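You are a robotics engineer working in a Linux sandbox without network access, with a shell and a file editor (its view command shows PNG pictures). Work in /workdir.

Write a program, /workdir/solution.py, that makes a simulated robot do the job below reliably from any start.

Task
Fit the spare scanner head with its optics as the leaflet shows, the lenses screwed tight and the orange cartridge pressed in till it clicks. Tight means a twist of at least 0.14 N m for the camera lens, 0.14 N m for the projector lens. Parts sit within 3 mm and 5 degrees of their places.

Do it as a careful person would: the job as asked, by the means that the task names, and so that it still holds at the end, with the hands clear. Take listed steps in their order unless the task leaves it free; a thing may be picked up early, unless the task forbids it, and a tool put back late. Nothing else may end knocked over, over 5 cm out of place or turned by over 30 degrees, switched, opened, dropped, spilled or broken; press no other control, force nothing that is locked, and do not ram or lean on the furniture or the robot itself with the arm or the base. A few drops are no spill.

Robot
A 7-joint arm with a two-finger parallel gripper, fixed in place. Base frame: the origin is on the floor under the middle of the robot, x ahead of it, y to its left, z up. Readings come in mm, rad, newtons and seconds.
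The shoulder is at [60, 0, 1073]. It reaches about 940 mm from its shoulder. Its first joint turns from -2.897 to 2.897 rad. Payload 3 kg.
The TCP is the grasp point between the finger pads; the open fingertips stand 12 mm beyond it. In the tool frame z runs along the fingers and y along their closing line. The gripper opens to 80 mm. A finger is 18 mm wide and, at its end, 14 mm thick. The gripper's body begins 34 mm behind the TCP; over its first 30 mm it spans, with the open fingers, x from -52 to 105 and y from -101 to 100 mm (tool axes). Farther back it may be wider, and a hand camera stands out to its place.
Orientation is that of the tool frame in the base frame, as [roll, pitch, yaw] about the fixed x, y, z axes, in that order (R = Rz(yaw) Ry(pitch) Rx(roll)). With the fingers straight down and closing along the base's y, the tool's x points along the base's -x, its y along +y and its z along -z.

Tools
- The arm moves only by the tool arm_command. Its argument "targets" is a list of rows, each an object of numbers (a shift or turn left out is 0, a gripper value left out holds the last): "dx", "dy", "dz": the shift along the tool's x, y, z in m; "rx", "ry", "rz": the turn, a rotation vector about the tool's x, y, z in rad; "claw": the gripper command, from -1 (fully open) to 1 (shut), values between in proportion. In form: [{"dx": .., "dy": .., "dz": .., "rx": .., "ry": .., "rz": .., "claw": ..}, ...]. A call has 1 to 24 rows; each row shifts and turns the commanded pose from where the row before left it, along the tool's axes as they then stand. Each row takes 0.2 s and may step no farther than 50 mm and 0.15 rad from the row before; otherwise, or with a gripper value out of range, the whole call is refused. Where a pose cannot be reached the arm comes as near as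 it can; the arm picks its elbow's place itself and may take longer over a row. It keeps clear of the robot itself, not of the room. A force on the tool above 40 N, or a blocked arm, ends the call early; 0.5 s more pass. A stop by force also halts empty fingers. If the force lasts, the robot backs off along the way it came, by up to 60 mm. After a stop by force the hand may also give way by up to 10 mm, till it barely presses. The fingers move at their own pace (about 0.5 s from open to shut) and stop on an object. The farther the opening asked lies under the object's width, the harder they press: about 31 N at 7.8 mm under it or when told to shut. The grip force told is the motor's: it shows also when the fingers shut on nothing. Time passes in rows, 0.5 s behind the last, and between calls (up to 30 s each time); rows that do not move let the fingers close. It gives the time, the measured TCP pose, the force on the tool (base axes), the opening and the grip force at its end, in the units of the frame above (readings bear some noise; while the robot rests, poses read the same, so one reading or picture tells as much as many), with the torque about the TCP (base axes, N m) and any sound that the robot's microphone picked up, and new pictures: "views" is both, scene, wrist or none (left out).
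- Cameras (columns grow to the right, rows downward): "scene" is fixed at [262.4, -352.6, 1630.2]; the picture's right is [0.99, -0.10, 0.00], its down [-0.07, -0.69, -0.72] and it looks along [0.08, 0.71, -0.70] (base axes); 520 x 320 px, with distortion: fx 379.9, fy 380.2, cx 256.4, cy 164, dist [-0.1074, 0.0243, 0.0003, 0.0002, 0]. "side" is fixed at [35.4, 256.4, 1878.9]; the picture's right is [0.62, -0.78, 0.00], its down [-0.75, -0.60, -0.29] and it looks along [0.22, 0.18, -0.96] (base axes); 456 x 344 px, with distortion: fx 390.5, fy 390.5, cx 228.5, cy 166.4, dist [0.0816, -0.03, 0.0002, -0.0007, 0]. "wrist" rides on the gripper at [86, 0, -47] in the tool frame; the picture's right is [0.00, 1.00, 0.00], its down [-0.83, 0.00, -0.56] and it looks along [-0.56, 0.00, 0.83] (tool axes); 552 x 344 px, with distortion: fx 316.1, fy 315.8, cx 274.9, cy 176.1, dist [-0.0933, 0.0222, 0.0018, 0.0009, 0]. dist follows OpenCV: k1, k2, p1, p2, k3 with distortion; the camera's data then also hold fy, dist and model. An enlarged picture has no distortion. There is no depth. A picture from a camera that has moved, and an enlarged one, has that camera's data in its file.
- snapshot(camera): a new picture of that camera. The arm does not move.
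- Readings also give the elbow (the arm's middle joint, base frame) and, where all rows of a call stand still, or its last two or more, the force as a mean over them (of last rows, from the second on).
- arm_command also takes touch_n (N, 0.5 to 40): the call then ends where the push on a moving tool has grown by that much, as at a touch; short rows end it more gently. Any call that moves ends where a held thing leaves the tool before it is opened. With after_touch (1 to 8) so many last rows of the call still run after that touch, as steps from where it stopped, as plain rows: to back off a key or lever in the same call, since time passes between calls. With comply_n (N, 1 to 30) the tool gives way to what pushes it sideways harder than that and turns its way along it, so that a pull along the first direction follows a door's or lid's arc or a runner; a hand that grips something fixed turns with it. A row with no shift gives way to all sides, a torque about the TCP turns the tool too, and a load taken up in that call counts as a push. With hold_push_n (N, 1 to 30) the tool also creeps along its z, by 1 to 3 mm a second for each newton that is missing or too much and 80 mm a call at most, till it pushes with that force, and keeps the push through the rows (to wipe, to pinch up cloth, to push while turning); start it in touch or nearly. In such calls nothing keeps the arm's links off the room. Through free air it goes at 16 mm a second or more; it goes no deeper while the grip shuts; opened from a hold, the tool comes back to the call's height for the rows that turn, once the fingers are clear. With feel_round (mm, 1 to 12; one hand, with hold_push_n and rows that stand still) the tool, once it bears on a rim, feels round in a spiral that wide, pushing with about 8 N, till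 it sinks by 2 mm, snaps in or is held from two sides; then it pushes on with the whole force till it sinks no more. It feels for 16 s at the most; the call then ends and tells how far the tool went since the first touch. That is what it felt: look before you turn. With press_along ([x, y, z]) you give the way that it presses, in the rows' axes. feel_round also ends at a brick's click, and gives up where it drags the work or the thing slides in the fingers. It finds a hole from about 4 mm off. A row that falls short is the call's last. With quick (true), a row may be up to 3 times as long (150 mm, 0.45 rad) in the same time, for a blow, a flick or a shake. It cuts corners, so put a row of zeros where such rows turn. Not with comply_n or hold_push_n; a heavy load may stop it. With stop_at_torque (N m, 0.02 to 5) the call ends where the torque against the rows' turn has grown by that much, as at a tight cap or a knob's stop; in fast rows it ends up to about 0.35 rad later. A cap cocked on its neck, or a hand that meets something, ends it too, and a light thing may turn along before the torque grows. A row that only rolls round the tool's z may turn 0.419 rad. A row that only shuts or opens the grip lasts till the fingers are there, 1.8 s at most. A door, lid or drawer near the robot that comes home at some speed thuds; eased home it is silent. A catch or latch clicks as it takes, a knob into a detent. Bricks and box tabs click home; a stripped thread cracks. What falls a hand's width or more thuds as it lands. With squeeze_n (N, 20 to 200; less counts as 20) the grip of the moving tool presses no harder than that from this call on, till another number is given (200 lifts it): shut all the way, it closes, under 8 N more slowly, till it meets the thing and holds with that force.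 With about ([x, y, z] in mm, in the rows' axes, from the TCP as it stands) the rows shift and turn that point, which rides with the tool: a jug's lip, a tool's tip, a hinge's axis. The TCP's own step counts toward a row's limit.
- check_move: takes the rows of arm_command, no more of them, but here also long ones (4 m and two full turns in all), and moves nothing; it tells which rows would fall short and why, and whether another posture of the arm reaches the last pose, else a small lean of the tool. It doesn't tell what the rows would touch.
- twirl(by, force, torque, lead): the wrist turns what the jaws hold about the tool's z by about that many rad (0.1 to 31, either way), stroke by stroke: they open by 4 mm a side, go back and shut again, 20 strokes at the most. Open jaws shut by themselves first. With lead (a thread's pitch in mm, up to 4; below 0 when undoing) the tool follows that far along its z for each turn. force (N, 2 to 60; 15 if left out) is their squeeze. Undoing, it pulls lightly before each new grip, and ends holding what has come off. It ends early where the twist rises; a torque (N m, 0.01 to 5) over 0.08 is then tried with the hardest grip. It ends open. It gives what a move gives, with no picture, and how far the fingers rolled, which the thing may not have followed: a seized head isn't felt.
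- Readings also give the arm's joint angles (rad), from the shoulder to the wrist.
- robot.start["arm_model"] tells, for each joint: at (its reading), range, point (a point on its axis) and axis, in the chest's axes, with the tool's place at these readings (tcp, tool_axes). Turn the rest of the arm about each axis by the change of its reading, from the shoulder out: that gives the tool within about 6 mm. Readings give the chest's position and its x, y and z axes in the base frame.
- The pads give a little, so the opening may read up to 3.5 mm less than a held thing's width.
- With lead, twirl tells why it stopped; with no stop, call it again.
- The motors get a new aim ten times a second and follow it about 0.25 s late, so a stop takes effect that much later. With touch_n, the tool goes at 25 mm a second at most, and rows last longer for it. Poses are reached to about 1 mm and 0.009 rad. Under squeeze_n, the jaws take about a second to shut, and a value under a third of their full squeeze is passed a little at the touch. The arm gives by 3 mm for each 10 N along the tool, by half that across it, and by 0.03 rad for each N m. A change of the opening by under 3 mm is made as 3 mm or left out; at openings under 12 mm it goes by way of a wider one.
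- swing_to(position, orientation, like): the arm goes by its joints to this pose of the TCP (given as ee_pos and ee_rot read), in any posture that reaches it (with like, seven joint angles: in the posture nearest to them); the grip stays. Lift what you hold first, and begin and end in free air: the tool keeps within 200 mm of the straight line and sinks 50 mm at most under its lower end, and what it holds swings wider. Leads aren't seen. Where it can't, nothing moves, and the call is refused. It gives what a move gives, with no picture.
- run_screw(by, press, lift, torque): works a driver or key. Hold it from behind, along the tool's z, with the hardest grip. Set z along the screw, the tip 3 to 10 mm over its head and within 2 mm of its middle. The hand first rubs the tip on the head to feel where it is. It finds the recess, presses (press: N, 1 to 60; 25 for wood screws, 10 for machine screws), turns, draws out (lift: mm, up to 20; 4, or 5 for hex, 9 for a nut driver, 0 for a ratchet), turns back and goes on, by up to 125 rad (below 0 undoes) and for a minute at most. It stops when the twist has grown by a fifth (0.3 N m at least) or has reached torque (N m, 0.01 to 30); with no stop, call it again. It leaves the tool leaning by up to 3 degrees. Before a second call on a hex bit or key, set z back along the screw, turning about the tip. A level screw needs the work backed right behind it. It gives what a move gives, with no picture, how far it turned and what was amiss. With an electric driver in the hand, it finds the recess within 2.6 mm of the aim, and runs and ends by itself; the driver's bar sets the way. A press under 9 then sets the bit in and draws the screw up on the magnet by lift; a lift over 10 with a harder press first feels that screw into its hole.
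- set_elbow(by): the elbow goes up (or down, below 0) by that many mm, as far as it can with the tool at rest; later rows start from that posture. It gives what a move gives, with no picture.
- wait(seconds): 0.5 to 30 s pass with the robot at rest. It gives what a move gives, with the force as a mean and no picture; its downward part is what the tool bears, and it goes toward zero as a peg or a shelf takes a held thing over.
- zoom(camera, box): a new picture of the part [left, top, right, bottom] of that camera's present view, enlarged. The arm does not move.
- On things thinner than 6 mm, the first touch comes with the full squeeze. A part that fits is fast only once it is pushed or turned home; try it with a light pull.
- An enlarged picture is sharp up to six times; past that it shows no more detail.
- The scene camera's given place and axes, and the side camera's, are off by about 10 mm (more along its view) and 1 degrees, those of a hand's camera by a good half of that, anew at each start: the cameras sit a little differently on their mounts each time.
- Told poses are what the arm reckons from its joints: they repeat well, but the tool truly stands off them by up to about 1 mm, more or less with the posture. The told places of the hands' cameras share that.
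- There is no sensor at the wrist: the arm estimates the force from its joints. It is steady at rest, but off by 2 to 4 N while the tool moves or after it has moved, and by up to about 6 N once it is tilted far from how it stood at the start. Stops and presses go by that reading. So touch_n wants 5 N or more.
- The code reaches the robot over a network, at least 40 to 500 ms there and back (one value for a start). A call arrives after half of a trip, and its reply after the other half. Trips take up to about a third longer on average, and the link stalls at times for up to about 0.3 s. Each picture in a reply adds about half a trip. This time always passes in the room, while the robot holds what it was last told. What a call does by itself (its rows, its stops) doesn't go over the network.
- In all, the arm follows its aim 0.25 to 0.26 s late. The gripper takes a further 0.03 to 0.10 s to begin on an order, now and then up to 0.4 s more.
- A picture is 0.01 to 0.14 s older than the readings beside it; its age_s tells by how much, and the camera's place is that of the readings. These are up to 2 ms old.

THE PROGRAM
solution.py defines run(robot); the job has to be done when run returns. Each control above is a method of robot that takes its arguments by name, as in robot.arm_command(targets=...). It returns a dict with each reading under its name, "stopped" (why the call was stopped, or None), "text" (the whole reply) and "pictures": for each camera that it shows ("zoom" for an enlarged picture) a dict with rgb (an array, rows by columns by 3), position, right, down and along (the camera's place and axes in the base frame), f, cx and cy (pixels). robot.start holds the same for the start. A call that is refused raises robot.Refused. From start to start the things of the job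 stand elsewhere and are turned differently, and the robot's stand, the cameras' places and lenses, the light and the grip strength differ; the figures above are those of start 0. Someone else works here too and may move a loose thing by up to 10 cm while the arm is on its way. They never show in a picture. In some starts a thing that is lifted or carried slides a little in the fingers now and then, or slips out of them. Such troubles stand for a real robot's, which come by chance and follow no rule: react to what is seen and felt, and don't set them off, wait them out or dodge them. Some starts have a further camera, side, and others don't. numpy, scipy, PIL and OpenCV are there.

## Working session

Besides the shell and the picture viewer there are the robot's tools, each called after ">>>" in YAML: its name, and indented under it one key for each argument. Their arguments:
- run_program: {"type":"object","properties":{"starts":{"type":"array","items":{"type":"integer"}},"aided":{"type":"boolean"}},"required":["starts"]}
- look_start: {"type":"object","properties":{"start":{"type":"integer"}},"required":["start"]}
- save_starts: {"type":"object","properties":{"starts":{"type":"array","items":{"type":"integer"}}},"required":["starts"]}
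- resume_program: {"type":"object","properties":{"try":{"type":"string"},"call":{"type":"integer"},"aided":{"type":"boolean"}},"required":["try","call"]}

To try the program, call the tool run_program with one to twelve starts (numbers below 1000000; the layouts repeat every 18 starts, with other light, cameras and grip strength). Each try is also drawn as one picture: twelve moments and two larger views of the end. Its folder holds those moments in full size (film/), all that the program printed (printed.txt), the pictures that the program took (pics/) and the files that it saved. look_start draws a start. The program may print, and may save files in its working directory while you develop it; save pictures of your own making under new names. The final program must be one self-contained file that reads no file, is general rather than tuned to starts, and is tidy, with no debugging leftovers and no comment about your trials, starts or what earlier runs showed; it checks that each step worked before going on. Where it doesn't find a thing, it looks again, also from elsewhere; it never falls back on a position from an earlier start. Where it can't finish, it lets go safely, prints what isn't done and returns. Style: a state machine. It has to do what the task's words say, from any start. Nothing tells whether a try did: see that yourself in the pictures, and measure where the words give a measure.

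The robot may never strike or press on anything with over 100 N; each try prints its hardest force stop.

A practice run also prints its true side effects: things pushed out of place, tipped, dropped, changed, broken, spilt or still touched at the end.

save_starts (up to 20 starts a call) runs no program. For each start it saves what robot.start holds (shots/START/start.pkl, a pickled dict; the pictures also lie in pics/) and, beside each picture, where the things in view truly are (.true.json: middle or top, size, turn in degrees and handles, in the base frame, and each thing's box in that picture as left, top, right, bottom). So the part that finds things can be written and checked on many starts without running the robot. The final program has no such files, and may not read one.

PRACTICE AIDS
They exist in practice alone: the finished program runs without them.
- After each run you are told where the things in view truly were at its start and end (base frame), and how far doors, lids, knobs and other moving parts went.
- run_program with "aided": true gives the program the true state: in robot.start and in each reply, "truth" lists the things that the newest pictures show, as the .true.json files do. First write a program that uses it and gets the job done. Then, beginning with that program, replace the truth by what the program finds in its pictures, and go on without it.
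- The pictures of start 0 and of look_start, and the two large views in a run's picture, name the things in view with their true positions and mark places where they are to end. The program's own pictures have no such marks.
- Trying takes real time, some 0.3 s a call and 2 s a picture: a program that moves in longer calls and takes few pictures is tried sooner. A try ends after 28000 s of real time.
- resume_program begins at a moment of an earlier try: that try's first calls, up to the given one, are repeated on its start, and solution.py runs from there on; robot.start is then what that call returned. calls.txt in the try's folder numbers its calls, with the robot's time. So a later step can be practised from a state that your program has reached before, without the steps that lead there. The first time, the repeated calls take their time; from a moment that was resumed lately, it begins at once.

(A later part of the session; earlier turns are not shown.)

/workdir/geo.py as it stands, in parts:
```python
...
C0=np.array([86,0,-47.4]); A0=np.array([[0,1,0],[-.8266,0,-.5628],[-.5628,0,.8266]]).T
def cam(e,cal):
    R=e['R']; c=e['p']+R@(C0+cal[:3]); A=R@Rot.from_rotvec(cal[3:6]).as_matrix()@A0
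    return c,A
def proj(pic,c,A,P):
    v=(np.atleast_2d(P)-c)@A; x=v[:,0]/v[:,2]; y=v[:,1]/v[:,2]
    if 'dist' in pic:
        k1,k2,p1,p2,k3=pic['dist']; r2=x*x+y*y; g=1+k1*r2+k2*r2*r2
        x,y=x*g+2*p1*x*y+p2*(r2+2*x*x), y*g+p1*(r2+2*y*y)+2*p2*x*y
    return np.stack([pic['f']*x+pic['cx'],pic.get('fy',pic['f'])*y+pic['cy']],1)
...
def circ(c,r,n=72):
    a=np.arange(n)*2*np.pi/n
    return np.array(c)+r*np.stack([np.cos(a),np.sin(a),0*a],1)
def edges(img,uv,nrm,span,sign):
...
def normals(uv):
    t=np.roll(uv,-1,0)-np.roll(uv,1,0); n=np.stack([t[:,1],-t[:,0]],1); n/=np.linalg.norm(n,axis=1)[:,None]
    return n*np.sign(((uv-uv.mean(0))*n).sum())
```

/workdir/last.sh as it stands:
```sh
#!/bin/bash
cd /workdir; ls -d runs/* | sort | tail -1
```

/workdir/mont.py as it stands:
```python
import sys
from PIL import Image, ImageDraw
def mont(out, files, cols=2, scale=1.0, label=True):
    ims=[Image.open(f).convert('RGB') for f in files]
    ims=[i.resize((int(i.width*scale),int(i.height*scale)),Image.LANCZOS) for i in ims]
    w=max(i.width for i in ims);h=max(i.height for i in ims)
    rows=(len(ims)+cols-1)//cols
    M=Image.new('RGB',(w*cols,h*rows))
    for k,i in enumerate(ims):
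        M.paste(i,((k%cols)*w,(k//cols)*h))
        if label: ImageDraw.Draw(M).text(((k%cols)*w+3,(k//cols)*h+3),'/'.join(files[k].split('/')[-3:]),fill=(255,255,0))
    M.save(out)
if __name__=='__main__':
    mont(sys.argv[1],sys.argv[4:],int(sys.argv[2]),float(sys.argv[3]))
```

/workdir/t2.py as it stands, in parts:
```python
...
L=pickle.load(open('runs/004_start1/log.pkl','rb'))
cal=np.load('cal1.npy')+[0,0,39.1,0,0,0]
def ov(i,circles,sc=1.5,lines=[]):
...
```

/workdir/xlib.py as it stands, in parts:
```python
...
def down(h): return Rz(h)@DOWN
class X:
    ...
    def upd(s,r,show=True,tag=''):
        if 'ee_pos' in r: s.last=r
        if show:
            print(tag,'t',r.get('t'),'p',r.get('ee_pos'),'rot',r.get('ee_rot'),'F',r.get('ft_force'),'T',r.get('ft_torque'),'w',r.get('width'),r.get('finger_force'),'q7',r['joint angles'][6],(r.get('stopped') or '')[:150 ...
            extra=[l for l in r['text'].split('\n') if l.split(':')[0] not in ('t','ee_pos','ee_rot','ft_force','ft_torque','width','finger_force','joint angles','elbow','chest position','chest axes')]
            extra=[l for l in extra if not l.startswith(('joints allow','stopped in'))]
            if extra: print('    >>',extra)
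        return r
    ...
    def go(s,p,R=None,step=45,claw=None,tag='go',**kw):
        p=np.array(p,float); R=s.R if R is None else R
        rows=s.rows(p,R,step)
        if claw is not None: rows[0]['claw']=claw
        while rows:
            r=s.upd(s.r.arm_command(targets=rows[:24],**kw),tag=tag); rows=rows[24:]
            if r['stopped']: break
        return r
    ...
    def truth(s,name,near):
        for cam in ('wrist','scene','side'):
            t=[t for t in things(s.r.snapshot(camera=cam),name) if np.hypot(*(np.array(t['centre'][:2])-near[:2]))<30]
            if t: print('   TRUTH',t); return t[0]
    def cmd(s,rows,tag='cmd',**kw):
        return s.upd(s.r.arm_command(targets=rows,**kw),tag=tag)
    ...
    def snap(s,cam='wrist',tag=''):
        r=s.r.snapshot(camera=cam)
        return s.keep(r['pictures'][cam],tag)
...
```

>>> run_program:
  starts: [1]
  aided: true

```text
start 1: the program ran to its end; ended at 61 s after 64 calls; force stops 0; side effects: none; picture: runs/007_start1/film.png
truly, at the start (base frame, mm): blue filter middle [629.0, 176.0, 749.0], turned 34.0 degrees; lens hood middle [727.0, -311.0, 754.0], turned 127.0 degrees; blue filter middle [708.0, 389.0, 749.0], turned -46.0 degrees; lens hood middle [541.0, -243.0, 754.0], turned 92.0 degrees; blue filter middle [578.0, 290.0, 749.0], turned -18.0 degrees; lens hood middle [579.0, -353.0, 754.0], turned 24.0 degrees; yellow lens guard middle [479.0, 17.0, 752.0], turned 90.0 degrees; camera lens middle [534.0, 228.0, 765.0], turned 80.0 degrees; projector lens middle [424.0, 220.0, 765.0], turned -84.0 degrees; camera lens middle [703.0, 279.0, 765.0], turned 122.0 degrees; drying cartridge middle [462.0, -186.0, 751.0], turned 135.0 degrees; leaflet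 middle [741.0, -35.0, 958.0], turned -90.0 degrees; spare scanner head middle [600.0, -35.0, 773.0], turned -90.0 degrees
truly, at the end (base frame, mm): blue filter middle [629.0, 176.0, 749.0], turned 34.0 degrees; lens hood middle [727.0, -311.0, 754.0], turned 127.0 degrees; blue filter middle [708.0, 389.0, 749.0], turned -46.0 degrees; lens hood middle [541.0, -243.0, 754.0], turned 92.0 degrees; blue filter middle [578.0, 290.0, 749.0], turned -18.0 degrees; lens hood middle [579.0, -353.0, 754.0], turned 24.0 degrees; yellow lens guard middle [479.0, 17.0, 752.0], turned 90.0 degrees; camera lens middle [534.0, 228.0, 765.0], turned 80.0 degrees; projector lens middle [424.0, 220.0, 765.0], turned -84.0 degrees; camera lens middle [703.0, 279.0, 765.0], turned 122.0 degrees; drying cartridge middle [462.0, -186.0, 751.0], turned 135.0 degrees; leaflet middle [741.0, -35.0, 958.0], turned -90.0 degrees; spare scanner head middle [600.0, -35.0, 773.0], turned -90.0 degrees
0.0 0.0 q7 0.464 
cmd t 38.7 p [539.7, -10.4, 900.3] rot [-3.141, 0.347, -3.14] F [1.3, -1.7, -1.3] T [0.35, 0.13, 0.02] w 80.0 0.1 q7 0.461 
    >> ['mean force: [1.27, -1.75, -1.31]']
go t 40.5 p [599.7, -9.8, 900.4] rot [3.136, -0.347, -3.14] F [-0.6, 1.4, -1.7] T [-0.12, 0.06, 0.02] w 80.0 0.0 q7 0.319 
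cmd t 41.3 p [599.8, -10.1, 900.4] rot [3.138, -0.344, -3.142] F [-0.6, 1.3, -1.6] T [-0.11, 0.05, 0.02] w 80.0 0.0 q7 0.319 
    >> ['mean force: [-0.58, 1.25, -1.57]']
go t 42.9 p [580.3, -49.9, 899.9] rot [2.789, -0.004, 3.14] F [0.1, -0.4, -0.7] T [0.09, 0.15, -0.01] w 80.0 0.0 q7 0.016 
cmd t 43.6 p [580.6, -49.6, 899.4] rot [2.789, -0.006, 3.14] F [0.2, 0.6, -0.8] T [0.13, 0.12, -0.02] w 80.0 0.1 q7 0.017 
    >> ['mean force: [0.25, 0.52, -0.77]']
go t 45.6 p [580.6, 39.2, 899.9] rot [-2.782, 0.002, 3.139] F [0.2, 0.4, 0.0] T [0.09, 0.02, 0.09] w 80.0 0.1 q7 0.744 
cmd t 46.4 p [580.3, 39.6, 899.9] rot [-2.786, 0.002, 3.14] F [-0.2, 0.3, 0.2] T [0.08, 0.03, 0.12] w 80.0 0.1 q7 0.74 
    >> ['mean force: [-0.23, 0.29, 0.17]']
go t 48.5 p [579.8, -10.5, 880.2] rot [3.14, 0.002, -2.437] F [-0.8, 0.0, 0.0] T [0.06, 0.06, -0.1] w 80.0 0.1 q7 -0.248 
cmd t 49.2 p [579.9, -10.2, 880.3] rot [3.14, 0.002, -2.438] F [-0.6, 0.6, 0.2] T [-0.04, 0.02, -0.07] w 80.0 0.1 q7 -0.246 
    >> ['mean force: [-0.54, 0.67, 0.19]']
go t 52.2 p [579.4, -10.0, 880.5] rot [3.141, -0.002, 2.438] F [-0.5, -0.6, -1.7] T [0.21, -0.05, -0.2] w 80.0 0.0 q7 0.983 
cmd t 53.0 p [579.3, -10.0, 880.2] rot [3.141, -0.002, 2.44] F [-0.4, -0.8, -1.7] T [0.24, -0.05, -0.19] w 80.0 0.1 q7 0.981 
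    >> ['mean force: [-0.4, -0.78, -1.7]']
go t 54.9 p [590.8, -10.1, 850.0] rot [-3.141, 0.0, 3.141] F [-0.7, 0.9, -1.0] T [-0.02, 0.03, 0.02] w 80.0 0.1 q7 0.435 
cmd t 55.7 p [590.8, -10.2, 850.0] rot [-3.141, 0.0, 3.141] F [-0.8, 0.9, -0.9] T [-0.02, 0.0, 0.01] w 80.0 0.1 q7 0.435 
    >> ['mean force: [-0.76, 0.83, -0.91]']
go t 57.1 p [589.7, -130.2, 850.2] rot [3.138, 0.0, -3.14] F [0.2, 0.3, -0.3] T [0.13, 0.16, -0.01] w 80.0 0.0 q7 0.199 
cmd t 57.8 p [589.7, -129.9, 850.1] rot [-3.142, 0.0, -3.142] F [0.5, 0.4, 0.0] T [0.08, 0.17, 0.04] w 80.0 0.1 q7 0.202 
    >> ['mean force: [0.52, 0.38, -0.09]']
go t 59.6 p [589.3, -129.5, 930.1] rot [-3.14, -0.297, 3.14] F [-0.4, 0.5, -1.1] T [0.01, 0.02, 0.07] w 80.0 0.0 q7 0.098 
cmd t 60.3 p [589.4, -129.4, 930.3] rot [-3.14, -0.297, -3.142] F [0.1, 0.4, -0.7] T [0.05, 0.08, 0.07] w 80.0 0.0 q7 0.098 
    >> ['mean force: [0.09, 0.43, -0.68]']
```

```bash
cd /workdir; R=$(./last.sh); grep stop $R/printed.txt | head; P=($R/pics/*.png); python3 mont.py v/a.png 3 1.0 "${P[@]:3:12}"
```

```text
(no output)
```

View /workdir/v/a.png

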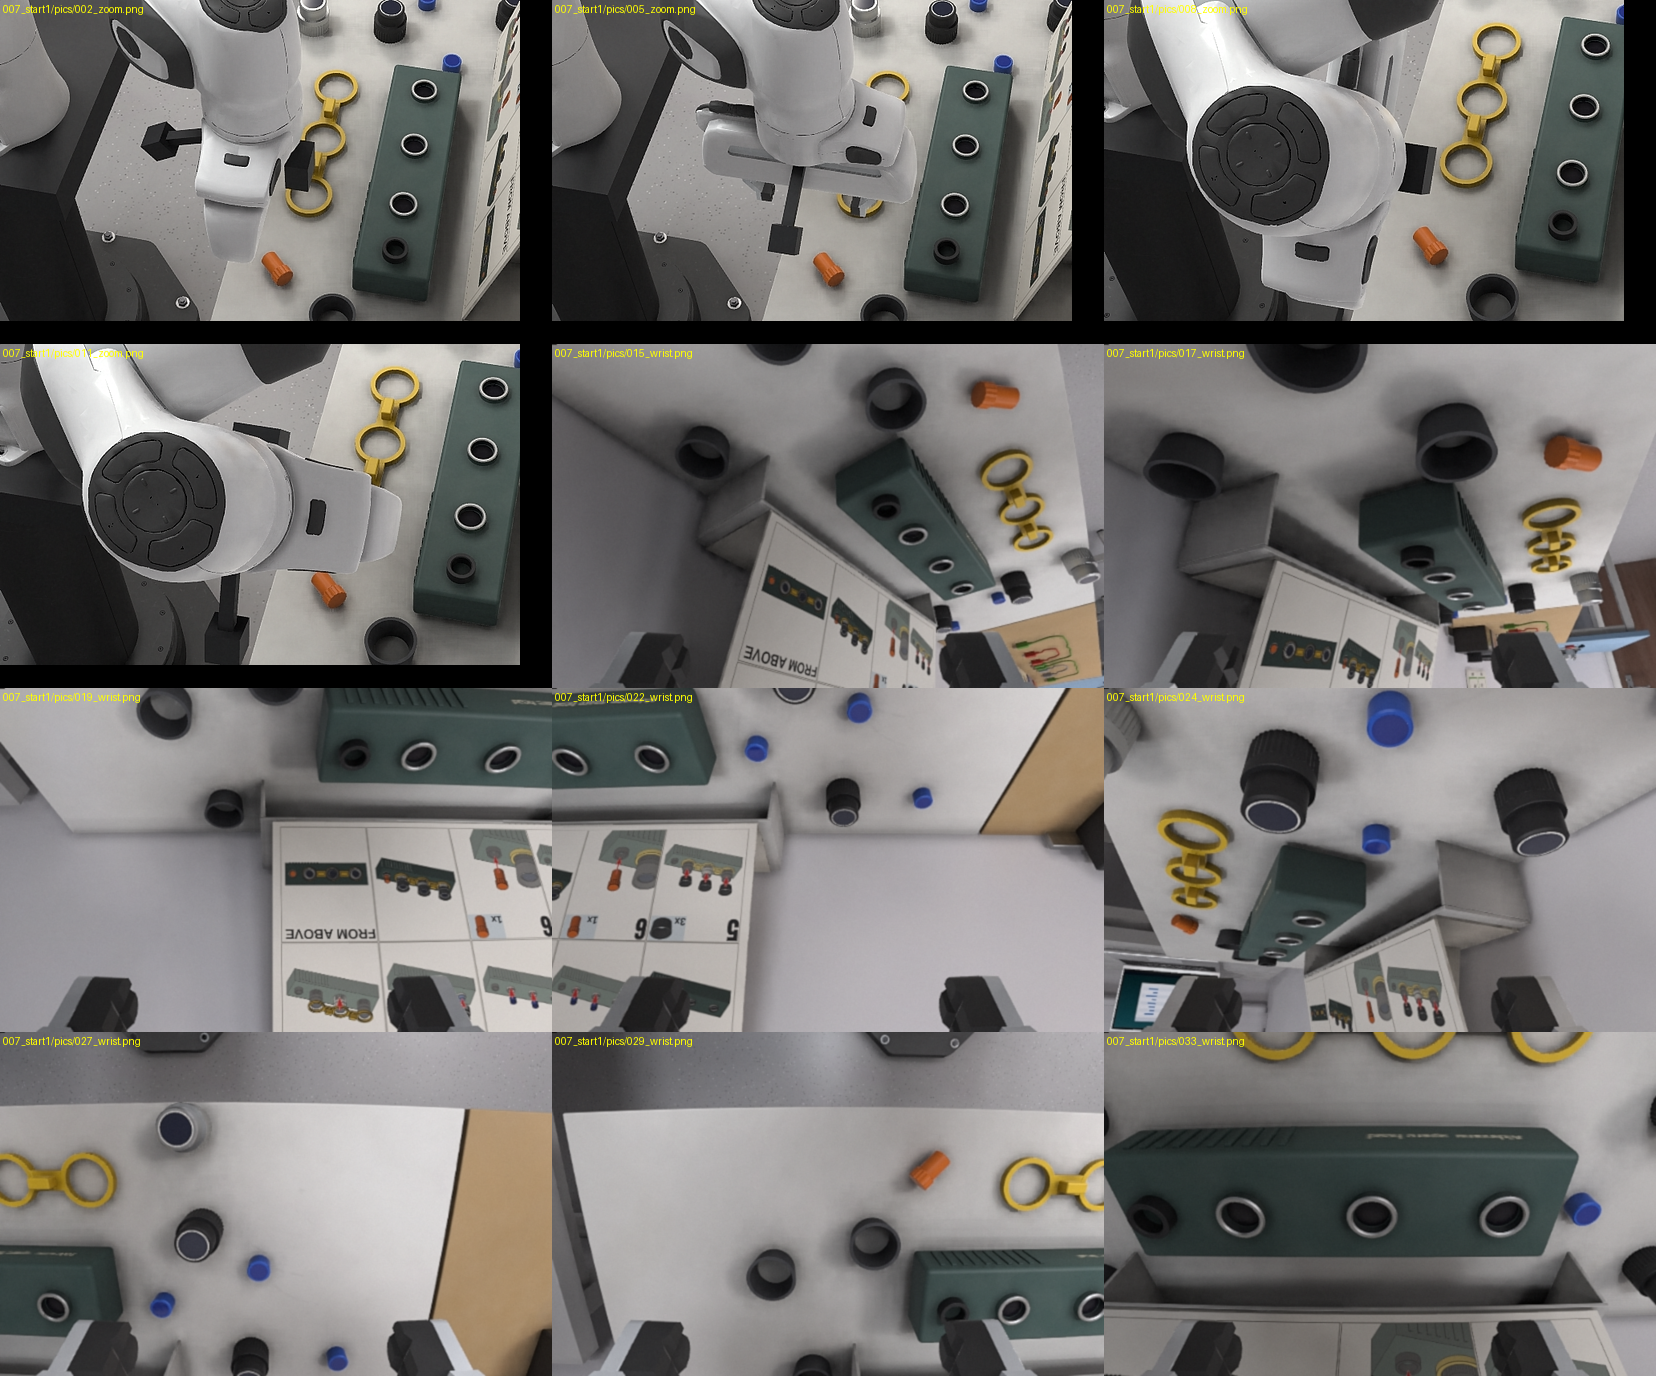

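```bash
cd /workdir; cat > t3.py <<'EOF'
from geo import *
L=[e for e in pickle.load(open('runs/007_start1/log.pkl','rb')) if e['tag'].startswith('cal')]
def told(e):
    p=e['pic']; A=np.array([p['right'],p['down'],p['along']]).T
    R=Rot.from_matrix(A@A0.T).as_matrix(); return dict(e,R=R,p=p['position']-R@C0)
def run(L,label):
    x=np.r_[-.3,3.5,4.3,-.009,.005,-.001,600.2,-10.9,90,800,17,13,0,0,np.zeros(3*len(L))]
    for span in (5,2.5):
        pts=[]
        for i,e in enumerate(L):
            c,A=cam(e,x[:6]); c=c+x[14+3*i:17+3*i]; g=e['pic']['rgb'].astype('f4').mean(2); sc=e['pic']['f']/316
            for k in range(3):
                for kind,sg in enumerate((-1,1)):
                    P=[x[6]+x[12]*(k-1),x[7]+x[8]*(k-1),x[9]+x[13]*kind]
                    uv=proj(e['pic'],c,A,circ(P,x[10+kind])); n=normals(uv); q,w=edges(g,uv,n,span*sc*.7,sg); m=w>1.2
                    if m.sum()>50: pts.append((i,k,kind,q[m],n[m],m,sc))
        def res(x):
            out=[]
            for i,k,kind,q,n,m,sc in pts:
                e=L[i]; c,A=cam(e,x[:6]); c=c+x[14+3*i:17+3*i]
                P=[x[6]+x[12]*(k-1),x[7]+x[8]*(k-1),x[9]+x[13]*kind]
                out.append(((proj(e['pic'],c,A,circ(P,x[10+kind]))[m]-q)*n).sum(1)/sc**.5)
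            out.append(x[14:]/.3*3)
            return np.concatenate(out)
        s=least_squares(res,x,loss='soft_l1',f_scale=.5); x=s.x
    print(label,x[:14],np.median(abs(s.fun)),'view sd',x[14:].reshape(-1,3).std(0)); return x
run([e for e in L if e['tag']=='cal'],'raw ee ')
x=run([told(e) for e in L if e['tag']=='cal'],'raw cam')
run([e for e in L if e['tag']=='calz'],'zoom ee ')
run([told(e) for e in L if e['tag']=='calz'],'zoom cam')
x=run(L,'all ee')
np.save('cal1.npy',x[:6])
for e in L[::2]: t=told(e); print(t['p']-e['p'],Rot.from_matrix(t['R']@e['R'].T).as_rotvec())
Z=[e['pic']['rgb'][:344] for e in L if e['tag']=='calz']
Z=[(255*(z/255.)**.6).astype('u1') for z in Z]
cv2.imwrite('v/a.png',np.vstack([np.hstack([Z[k] for k in (1,2,3)]),np.hstack([Z[k] for k in (7,8,9)])])[...,::-1])
EOF
python3 t3.py
```

```text
raw ee  [ -0.797   3.454   1.816  -0.01    0.006  -0.002 599.944 -10.852  89.82  802.055  16.93   12.975   0.256   0.018] 0.19188624374489774 view sd [0.104 0.128 0.213]
raw cam [ -0.526   3.427   1.647  -0.01    0.006  -0.002 600.24  -11.533  89.947 801.997  16.953  12.989   0.287   0.012] 0.18577574857475745 view sd [0.073 0.113 0.128]
zoom ee  [ -1.279   3.404   2.238  -0.009   0.008   0.    599.805 -11.084  90.169 802.261  16.817  13.066   0.05   -0.104] 0.2994442688166771 view sd [0.143 0.083 0.071]
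zoom cam [ -1.194   3.611   2.12   -0.01    0.008   0.004 600.132 -11.791  90.305 802.241  16.816  13.067   0.098  -0.109] 0.30190099552651617 view sd [0.061 0.087 0.046]
all ee [ -0.749   3.303   1.67   -0.01    0.007  -0.003 599.941 -10.871  89.868 802.256  16.918  13.042   0.191  -0.029] 0.22579834407303667 view sd [0.125 0.124 0.216]
[ 0.69  -0.626  0.207] [ 0.     0.002 -0.001]
[ 0.482 -0.711  0.1  ] [0.    0.001 0.001]
[ 0.55  -0.382 -0.237] [0.001 0.002 0.   ]
[ 0.443 -0.594  0.228] [-0.001  0.001 -0.001]
[ 0.473 -0.547 -0.232] [-0.     0.002 -0.   ]
[ 0.365 -0.654  0.009] [-0.     0.001 -0.   ]
[ 0.445 -0.721 -0.098] [ 0.     0.002 -0.   ]
[ 0.538 -0.653 -0.012] [0.001 0.001 0.001]
[ 0.232 -0.687 -0.024] [-0.     0.001  0.001]
[ 0.555 -0.732 -0.197] [-0.     0.002 -0.   ]
```

View /workdir/v/a.png

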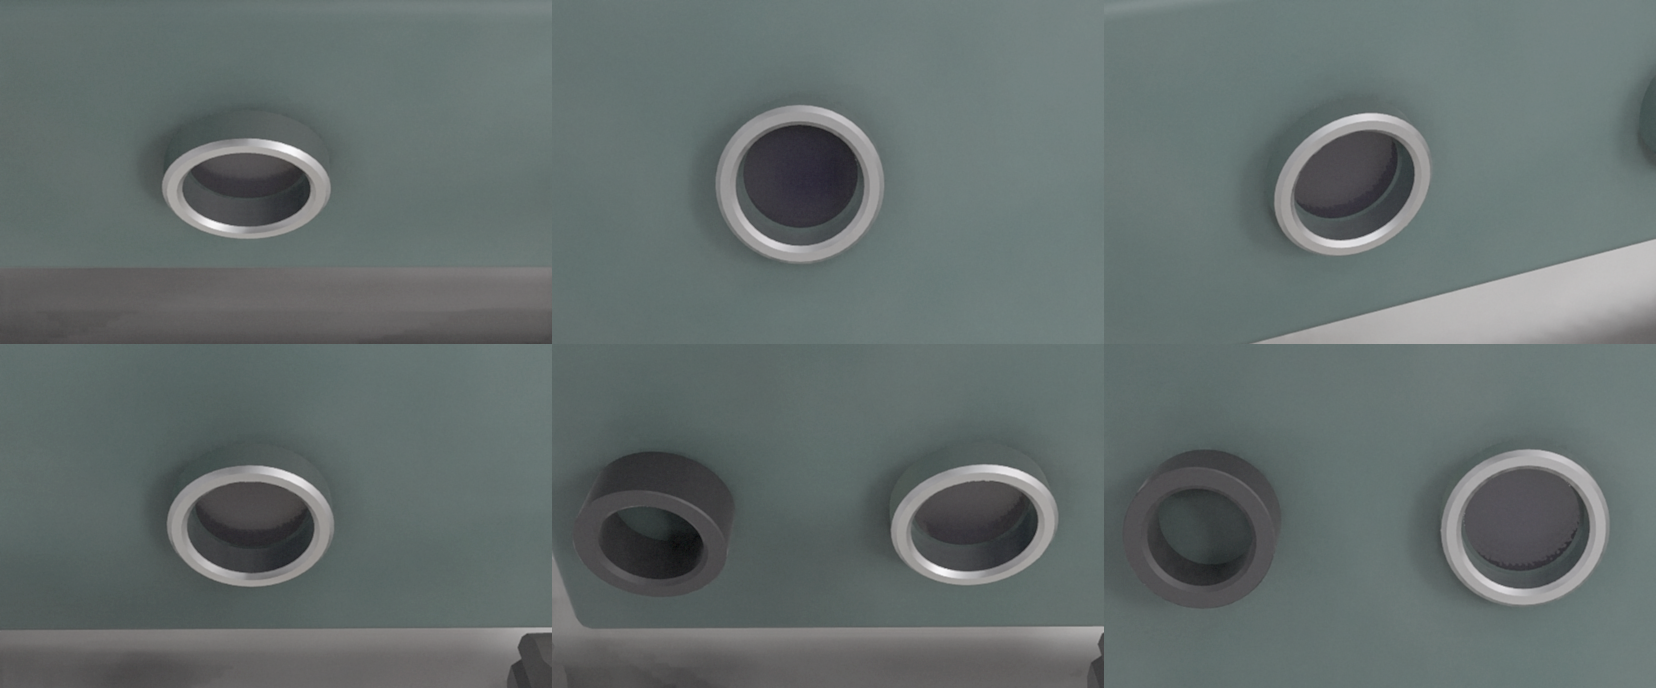

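```bash
cd /workdir; cat > t4.py <<'EOF'
from geo import *
LL=pickle.load(open('runs/007_start1/log.pkl','rb'))
L=[e for e in LL if e['tag']=='bench']
cal=np.load('cal1.npy')
def W(u,v,z): return np.array([600+v,-35-u,z])
def box(u0,u1,v0,v1,z0,z1):
    out=[]
    for u in (u0,u1):
        for v in (v0,v1): out.append((W(u,v,z0),W(u,v,z1)))
        for z in (z0,z1): out.append((W(u,v0,z),W(u,v1,z)))
    for v in (v0,v1):
        for z in (z0,z1): out.append((W(u0,v,z),W(u1,v,z)))
    return out
lines=box(-220,220,80,205,740,810)+box(-160,160,-45,45,740,795)+box(-550,550,-210,210,740,740)
lines+=[(W(u,86,810),W(u,196,1090)) for u in(-210,210)]+[(W(-210,86,810),W(210,86,810))]
def ov(e,sc=1.5):
    c,A=cam(e,cal); im=cv2.resize((255*(e['pic']['rgb']/255.)**.8).astype('u1'),None,fx=sc,fy=sc,interpolation=cv2.INTER_CUBIC)
    for a,b in lines:
        P=np.linspace(a,b,int(np.linalg.norm(a-b)/5)+2); v=(P-c)@A; P=P[(v[:,2]>10)&(np.hypot(v[:,0],v[:,1])<1.3*v[:,2])]
        if len(P):
            for u in (proj(e['pic'],c,A,P)+.5)*sc-.5: cv2.circle(im,(int(u[0]*16),int(u[1]*16)),12,(255,0,0),-1,cv2.LINE_AA,4)
    return im
ims=[ov(L[k]) for k in (1,4,2,3,5,6)]
cv2.imwrite('v/a.png',np.vstack([np.hstack(ims[k:k+2]) for k in (0,2,4)])[...,::-1])
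EOF
python3 t4.py
```

```text
(no output)
```

View /workdir/v/a.png

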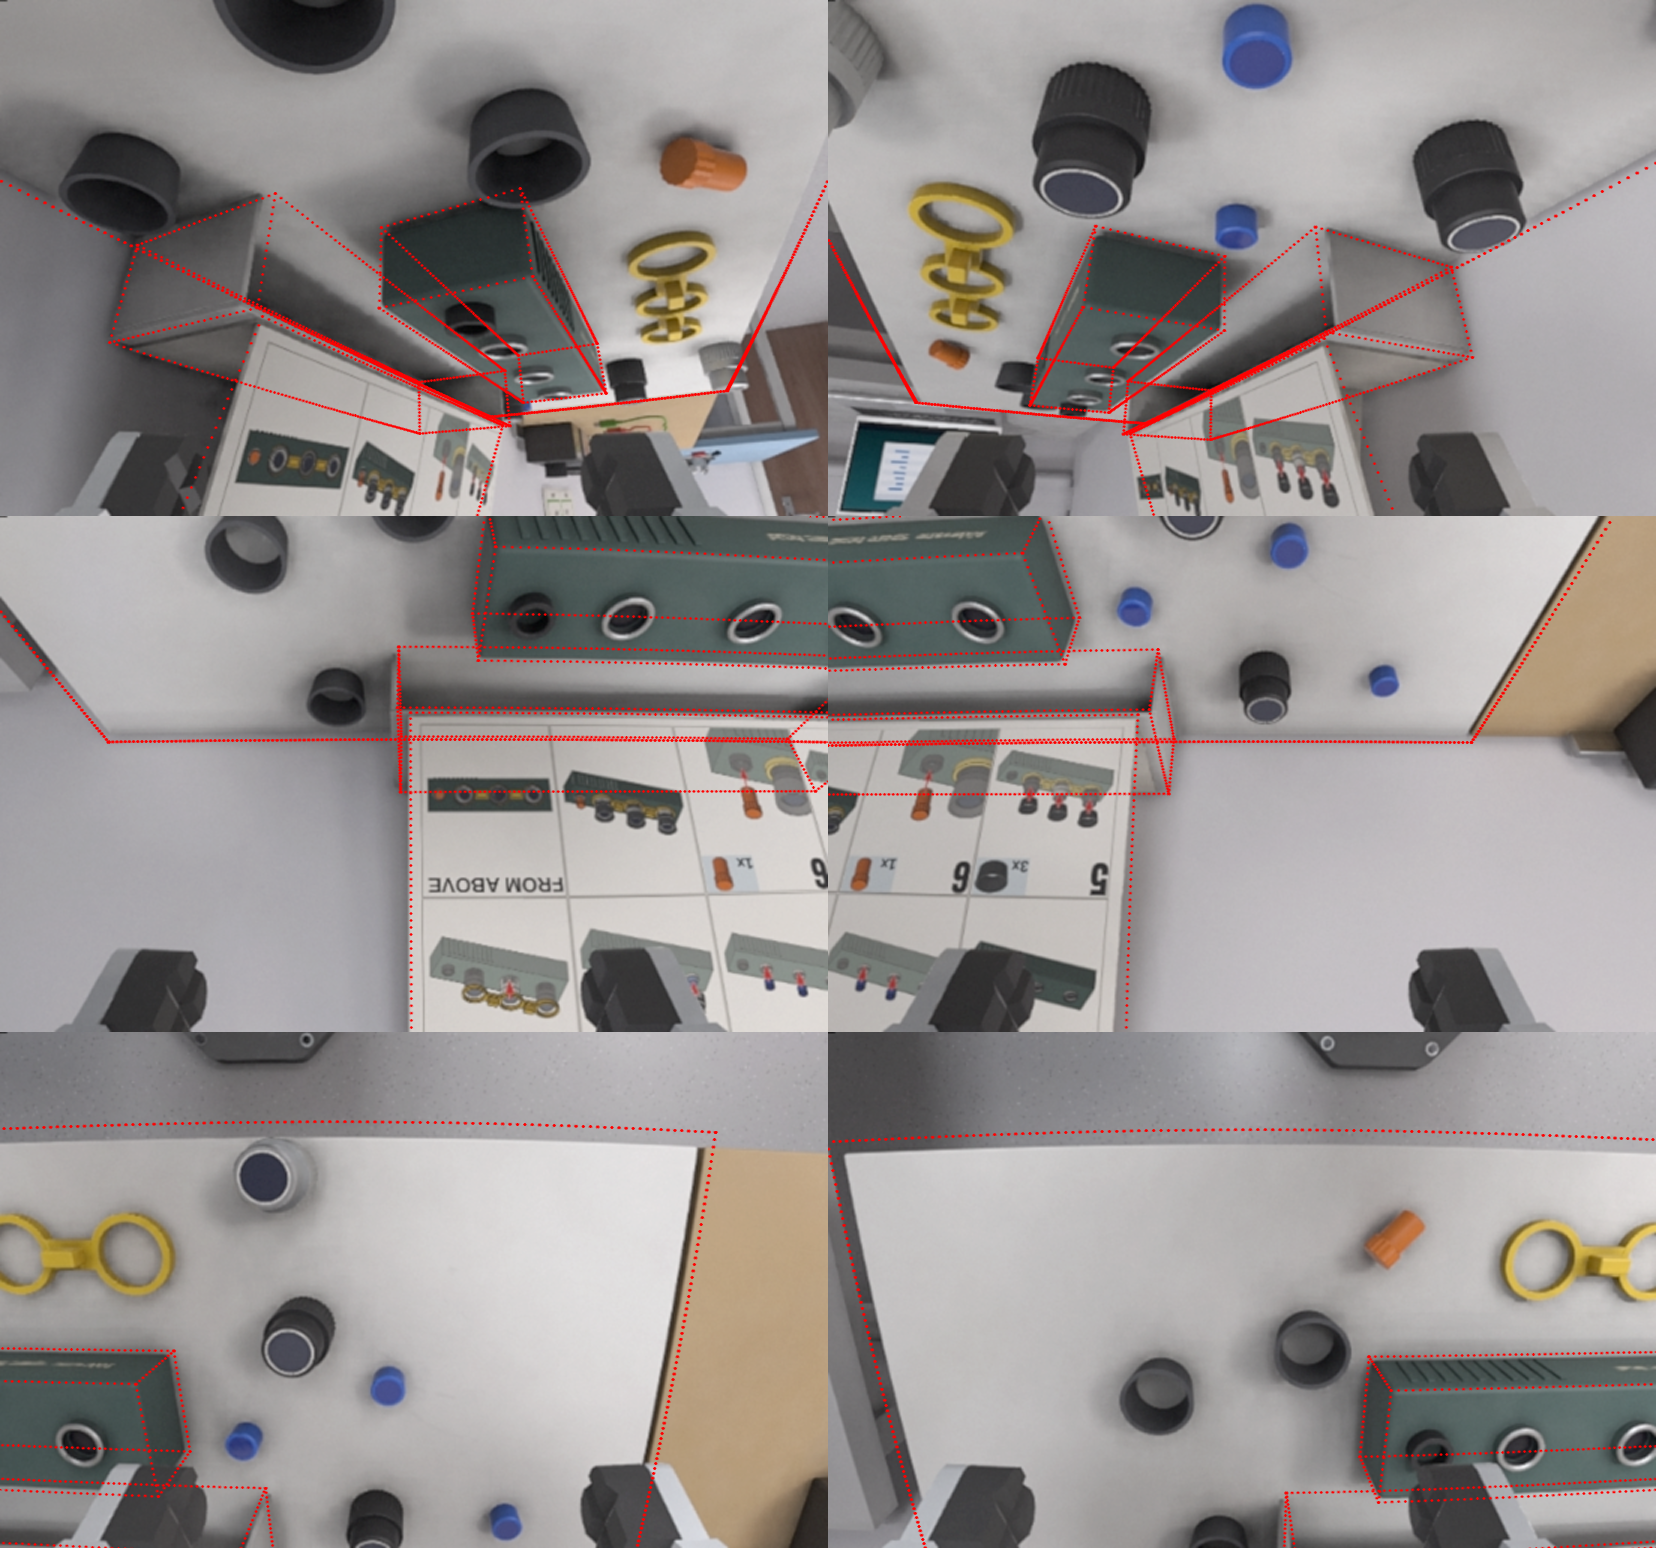

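```bash
cd /workdir; cat > t5.py <<'EOF'
from geo import *
LL=pickle.load(open('runs/007_start1/log.pkl','rb'))
L=[e for e in LL if e['tag']=='hand']
def box(u0,u1,v0,v1,z0,z1):
    W=lambda *a:np.array(a,float); out=[]
    for u in (u0,u1):
        for v in (v0,v1): out.append((W(u,v,z0),W(u,v,z1)))
        for z in (z0,z1): out.append((W(u,v0,z),W(u,v1,z)))
    for v in (v0,v1):
        for z in (z0,z1): out.append((W(u0,v,z),W(u1,v,z)))
    return out
B=[(box(-32,32,-104,101,-100,-34),(255,0,0)),(box(70,105,-15,15,-70,-34),(0,255,0)),(box(-52,-30,-20,20,-95,-45),(0,128,255))]
# scene camera offset from the three mounts
e=L[0]; p=e['pic']; A=np.array([p['right'],p['down'],p['along']]).T
off=(np.array([[424,90],[414,145],[403,204]])-proj(p,p['position'],A,[[600,79,803],[600,-11,803],[600,-101,803]])).mean(0)/p['f']; print(off)
def ov(e,sc=2.2):
    p=e['pic']; c=p['position']; A=np.array([p['right'],p['down'],p['along']]).T
    im=cv2.resize((255*(p['rgb']/255.)**.8).astype('u1'),None,fx=sc,fy=sc,interpolation=cv2.INTER_CUBIC)
    for lines,col in B:
      for a,b in lines:
        P=np.linspace(a,b,int(np.linalg.norm(a-b)/3)+2)@e['R'].T+e['p']
        for u in (proj(p,c,A,P)+off*p['f']+.5)*sc-.5: cv2.circle(im,(int(u[0]*16),int(u[1]*16)),12,col,-1,cv2.LINE_AA,4)
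    return im[:,220:900]
ims=[ov(e) for e in L]
cv2.imwrite('v/a.png',np.vstack([np.hstack(ims[k:k+2]) for k in (0,2)])[...,::-1])
EOF
python3 t5.py
```

```text
[-0.     0.002]
```

View /workdir/v/a.png

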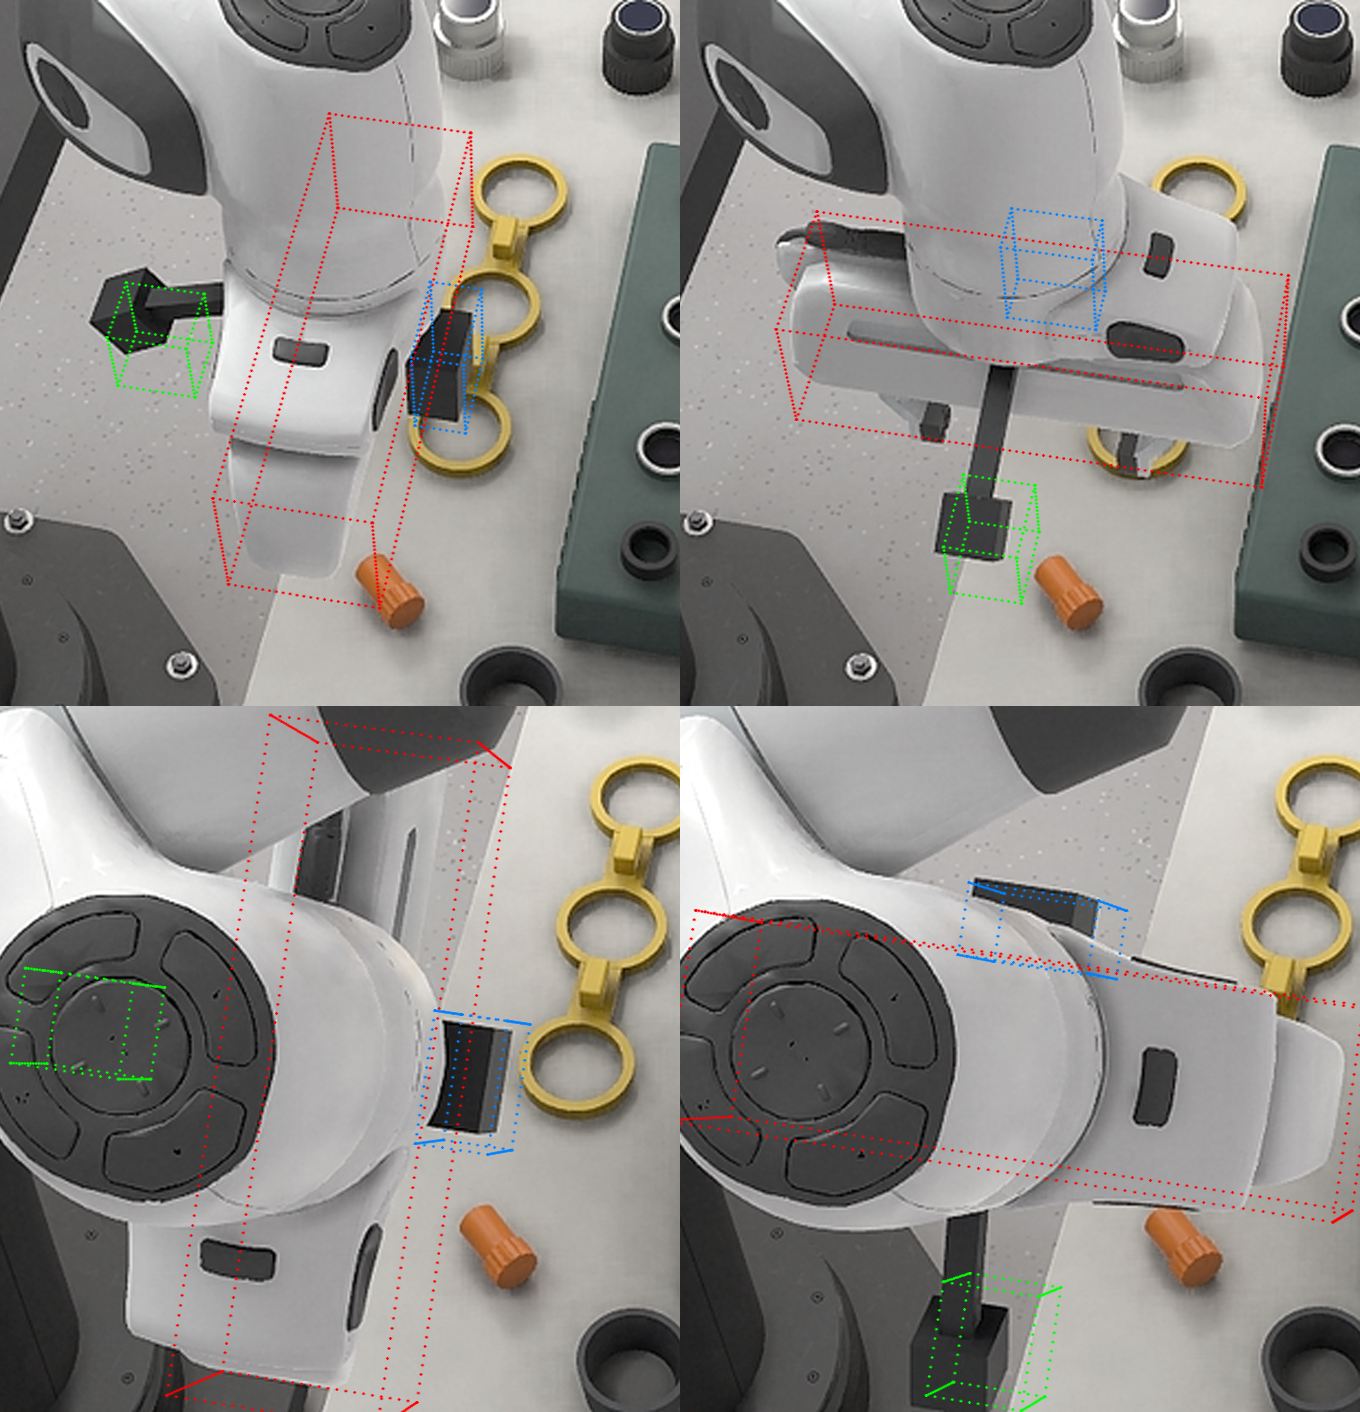

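```bash
cd /workdir; python3 - <<'EOF'
s=open('xlib.py').read()
s=s.replace("('joints allow','stopped in')","('joints allow','stopped in','mean force','stops so far')")
s=s.replace("(r.get('stopped') or '')[:150]","(r.get('stopped') or '')[:90]")
s=s.replace("    def cmd(s","""    def via(s,xy,z,R,**kw):
        s.go([min(s.p[0],600),s.p[1],z],R,tag='via');s.go([min(xy[0],600),xy[1],z],R,tag='via',**kw);s.go([*xy,z],R,tag='via')
    def cmd(s""")
open('xlib.py','w').write(s)
EOF
cat > e5.py <<'EOF'
def screw(x,m,z,thr=.2):
    tot=0
    for k in range(16):
        x.cmd([dict(claw=-.25),{}]+[dict(rz=-.4)]*(3 if k==0 else 6)+[{},dict(claw=1),{}],tag='back') if k else None
        y0=x.last['ee_rot'][2]
        r=x.cmd([dict(rz=.2)]*(12 if k else 6),tag='turn',stop_at_torque=thr)
        tot+=(y0-x.last['ee_rot'][2])%(2*np.pi); print('   total',tot)
        if r['stopped']: break
def run(robot):
    x=X(robot); T=robot.start; D=down(0)
    M=[np.array([600.,79-90*k]) for k in range(3)]
    for f,m,yaw in zip([[629,176],[578,290],[708,389]],M,[-.78,0,0]):
        x.via(f,860,down(yaw),claw=-0.1)
        x.go([*f,775]); x.go([*f,762],down(yaw),step=15)
        x.cmd([dict(claw=1)],tag='shut')
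        x.go([*f,860])
        x.via(m,860,D)
        x.go([*m,828],D); x.snap(tag='over')
        x.go([*m,810],D,step=3,touch_n=14,tag='ins')
        x.cmd([dict(claw=0.1)],tag='open')
        x.go([*m,860],D); x.truth('filter',m)
    m=M[0]
    x.via([534,228],880,D,claw=-.5)
    x.go([534,228,800],D);x.go([534,228,783],D,step=10)
    x.cmd([dict(claw=1)],tag='shut')
    x.go([534,228,880],D)
    x.go([*m,880],D)
    x.go([*m,858],D); x.snap(tag='over')
    x.go([*m,825],D,step=3,touch_n=8,tag='ins'); x.truth('camera',m)
    screw(x,m,0)
    x.truth('camera',m)
    for k in range(14):
        x.cmd([dict(rz=.02),{}],tag='more')
    x.truth('camera',m)
EOF
cat xlib.py e5.py > solution.py
```

```text
(no output)
```

>>> run_program:
  starts: [1]
  aided: true

```text
start 1: the program ran to its end; ended at 110 s after 85 calls; force stops 0; side effects: so lens0 is still touched; picture: runs/008_start1/film.png
truly, at the start (base frame, mm): blue filter middle [629.0, 176.0, 749.0], turned 34.0 degrees; lens hood middle [727.0, -311.0, 754.0], turned 127.0 degrees; blue filter middle [708.0, 389.0, 749.0], turned -46.0 degrees; lens hood middle [541.0, -243.0, 754.0], turned 92.0 degrees; blue filter middle [578.0, 290.0, 749.0], turned -18.0 degrees; lens hood middle [579.0, -353.0, 754.0], turned 24.0 degrees; yellow lens guard middle [479.0, 17.0, 752.0], turned 90.0 degrees; camera lens middle [534.0, 228.0, 765.0], turned 80.0 degrees; projector lens middle [424.0, 220.0, 765.0], turned -84.0 degrees; camera lens middle [703.0, 279.0, 765.0], turned 122.0 degrees; drying cartridge middle [462.0, -186.0, 751.0], turned 135.0 degrees; leaflet middle [741.0, -35.0, 958.0], turned -90.0 degrees; spare scanner head middle [600.0, -35.0, 773.0], turned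 -90.0 degrees
truly, at the end (base frame, mm): blue filter middle [600.0, 80.0, 804.0], turned 79.0 degrees; lens hood middle [727.0, -311.0, 754.0], turned 127.0 degrees; blue filter middle [600.0, -100.0, 804.0], turned -46.0 degrees; lens hood middle [541.0, -243.0, 754.0], turned 92.0 degrees; blue filter middle [600.0, -10.0, 804.0], turned -14.0 degrees; lens hood middle [579.0, -353.0, 754.0], turned 24.0 degrees; yellow lens guard middle [479.0, 17.0, 752.0], turned 90.0 degrees; camera lens middle [600.0, 80.0, 822.0], turned 172.0 degrees; projector lens middle [424.0, 220.0, 765.0], turned -84.0 degrees; camera lens middle [703.0, 279.0, 765.0], turned 122.0 degrees; drying cartridge middle [462.0, -186.0, 751.0], turned 135.0 degrees; spare scanner head middle [600.0, -35.0, 773.0], turned -90.0 degrees; leaflet middle [741.0, -35.0, 958.0], turned -90.0 degrees
2.4, -0.3] T [0.06, -0.02, 0.02] w 37.2 43.2 q7 1.337 
   total 8.410741228718344
back t 90.5 p [600.2, 79.6, 841.6] rot [-3.142, 0.002, -1.932] F [0.2, 0.2, -0.7] T [0.01, 0.13, -0.03] w 37.3 42.8 q7 -0.841 
turn t 95.7 p [600.3, 79.3, 841.3] rot [3.138, 0.002, 2.075] F [-0.6, -0.7, -0.8] T [0.1, 0.0, -0.01] w 37.3 42.9 q7 1.216 stopped in row 12: the torque grew by the amount asked; the commanded pose is now the meas
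   total 10.68692653589793
   TRUTH [{'name': 'camera lens', 'centre': [600.0, 80.0, 822.0], 'size': [46.0, 46.0, 50.0], 'yaw': -172.0, 'tilt': 0, 'foot_top_z': [797.0, 847.0]}]
more t 96.8 p [600.3, 79.3, 841.3] rot [3.138, 0.002, 2.058] F [-0.6, -1.0, -0.1] T [0.18, 0.02, 0.01] w 37.3 43.2 q7 1.232 
more t 97.7 p [600.3, 79.3, 841.3] rot [3.138, 0.002, 2.035] F [-0.8, -0.9, -0.7] T [0.11, 0.0, 0.02] w 37.3 42.8 q7 1.253 
more t 98.7 p [600.3, 79.3, 841.3] rot [3.138, 0.002, 2.019] F [-0.6, -0.5, -0.7] T [0.08, -0.01, -0.03] w 37.3 43.6 q7 1.269 
more t 99.7 p [600.3, 79.3, 841.3] rot [3.138, 0.001, 1.997] F [-0.4, -0.8, 0.2] T [0.15, -0.03, -0.01] w 37.3 42.7 q7 1.29 
more t 100.6 p [600.3, 79.3, 841.3] rot [3.138, 0.002, 1.979] F [-0.2, -0.8, -0.4] T [0.12, 0.01, 0.01] w 37.3 43.1 q7 1.304 
more t 101.6 p [600.2, 79.3, 841.3] rot [3.138, 0.002, 1.957] F [0.0, -1.2, -0.2] T [0.21, 0.01, 0.01] w 37.3 42.9 q7 1.325 
more t 102.6 p [600.2, 79.3, 841.3] rot [3.138, 0.002, 1.939] F [0.6, -1.3, -0.3] T [0.27, 0.1, 0.01] w 37.3 43.2 q7 1.34 
more t 103.5 p [600.2, 79.3, 841.3] rot [3.138, 0.002, 1.916] F [0.3, -1.5, -0.5] T [0.26, 0.07, -0.01] w 37.3 42.9 q7 1.361 
more t 104.5 p [600.2, 79.2, 841.3] rot [3.138, 0.002, 1.899] F [1.1, -1.4, -0.6] T [0.26, 0.16, 0.05] w 37.3 43.2 q7 1.377 
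more t 105.5 p [600.2, 79.3, 841.3] rot [3.138, 0.002, 1.876] F [0.7, -1.9, -0.7] T [0.31, 0.2, 0.1] w 37.3 43.7 q7 1.398 
more t 106.5 p [600.2, 79.3, 841.3] rot [3.138, 0.002, 1.859] F [0.6, -1.6, -1.0] T [0.29, 0.18, 0.05] w 37.3 43.2 q7 1.414 
more t 107.4 p [600.2, 79.3, 841.3] rot [3.138, 0.002, 1.836] F [0.0, -0.9, -0.6] T [0.2, 0.18, 0.08] w 37.3 42.7 q7 1.435 
more t 108.6 p [600.2, 79.3, 841.3] rot [3.138, 0.002, 1.813] F [-0.1, -1.1, -0.5] T [0.22, 0.15, 0.02] w 37.3 43.1 q7 1.456 
more t 109.5 p [600.2, 79.3, 841.3] rot [3.138, 0.002, 1.796] F [-0.2, -1.2, -0.7] T [0.24, 0.12, 0.08] w 37.3 42.7 q7 1.47 
   TRUTH [{'name': 'camera lens', 'centre': [600.0, 80.0, 822.0], 'size': [46.0, 46.0, 50.0], 'yaw': 172.0, 'tilt': 0, 'foot_top_z': [797.0, 847.0]}]
```

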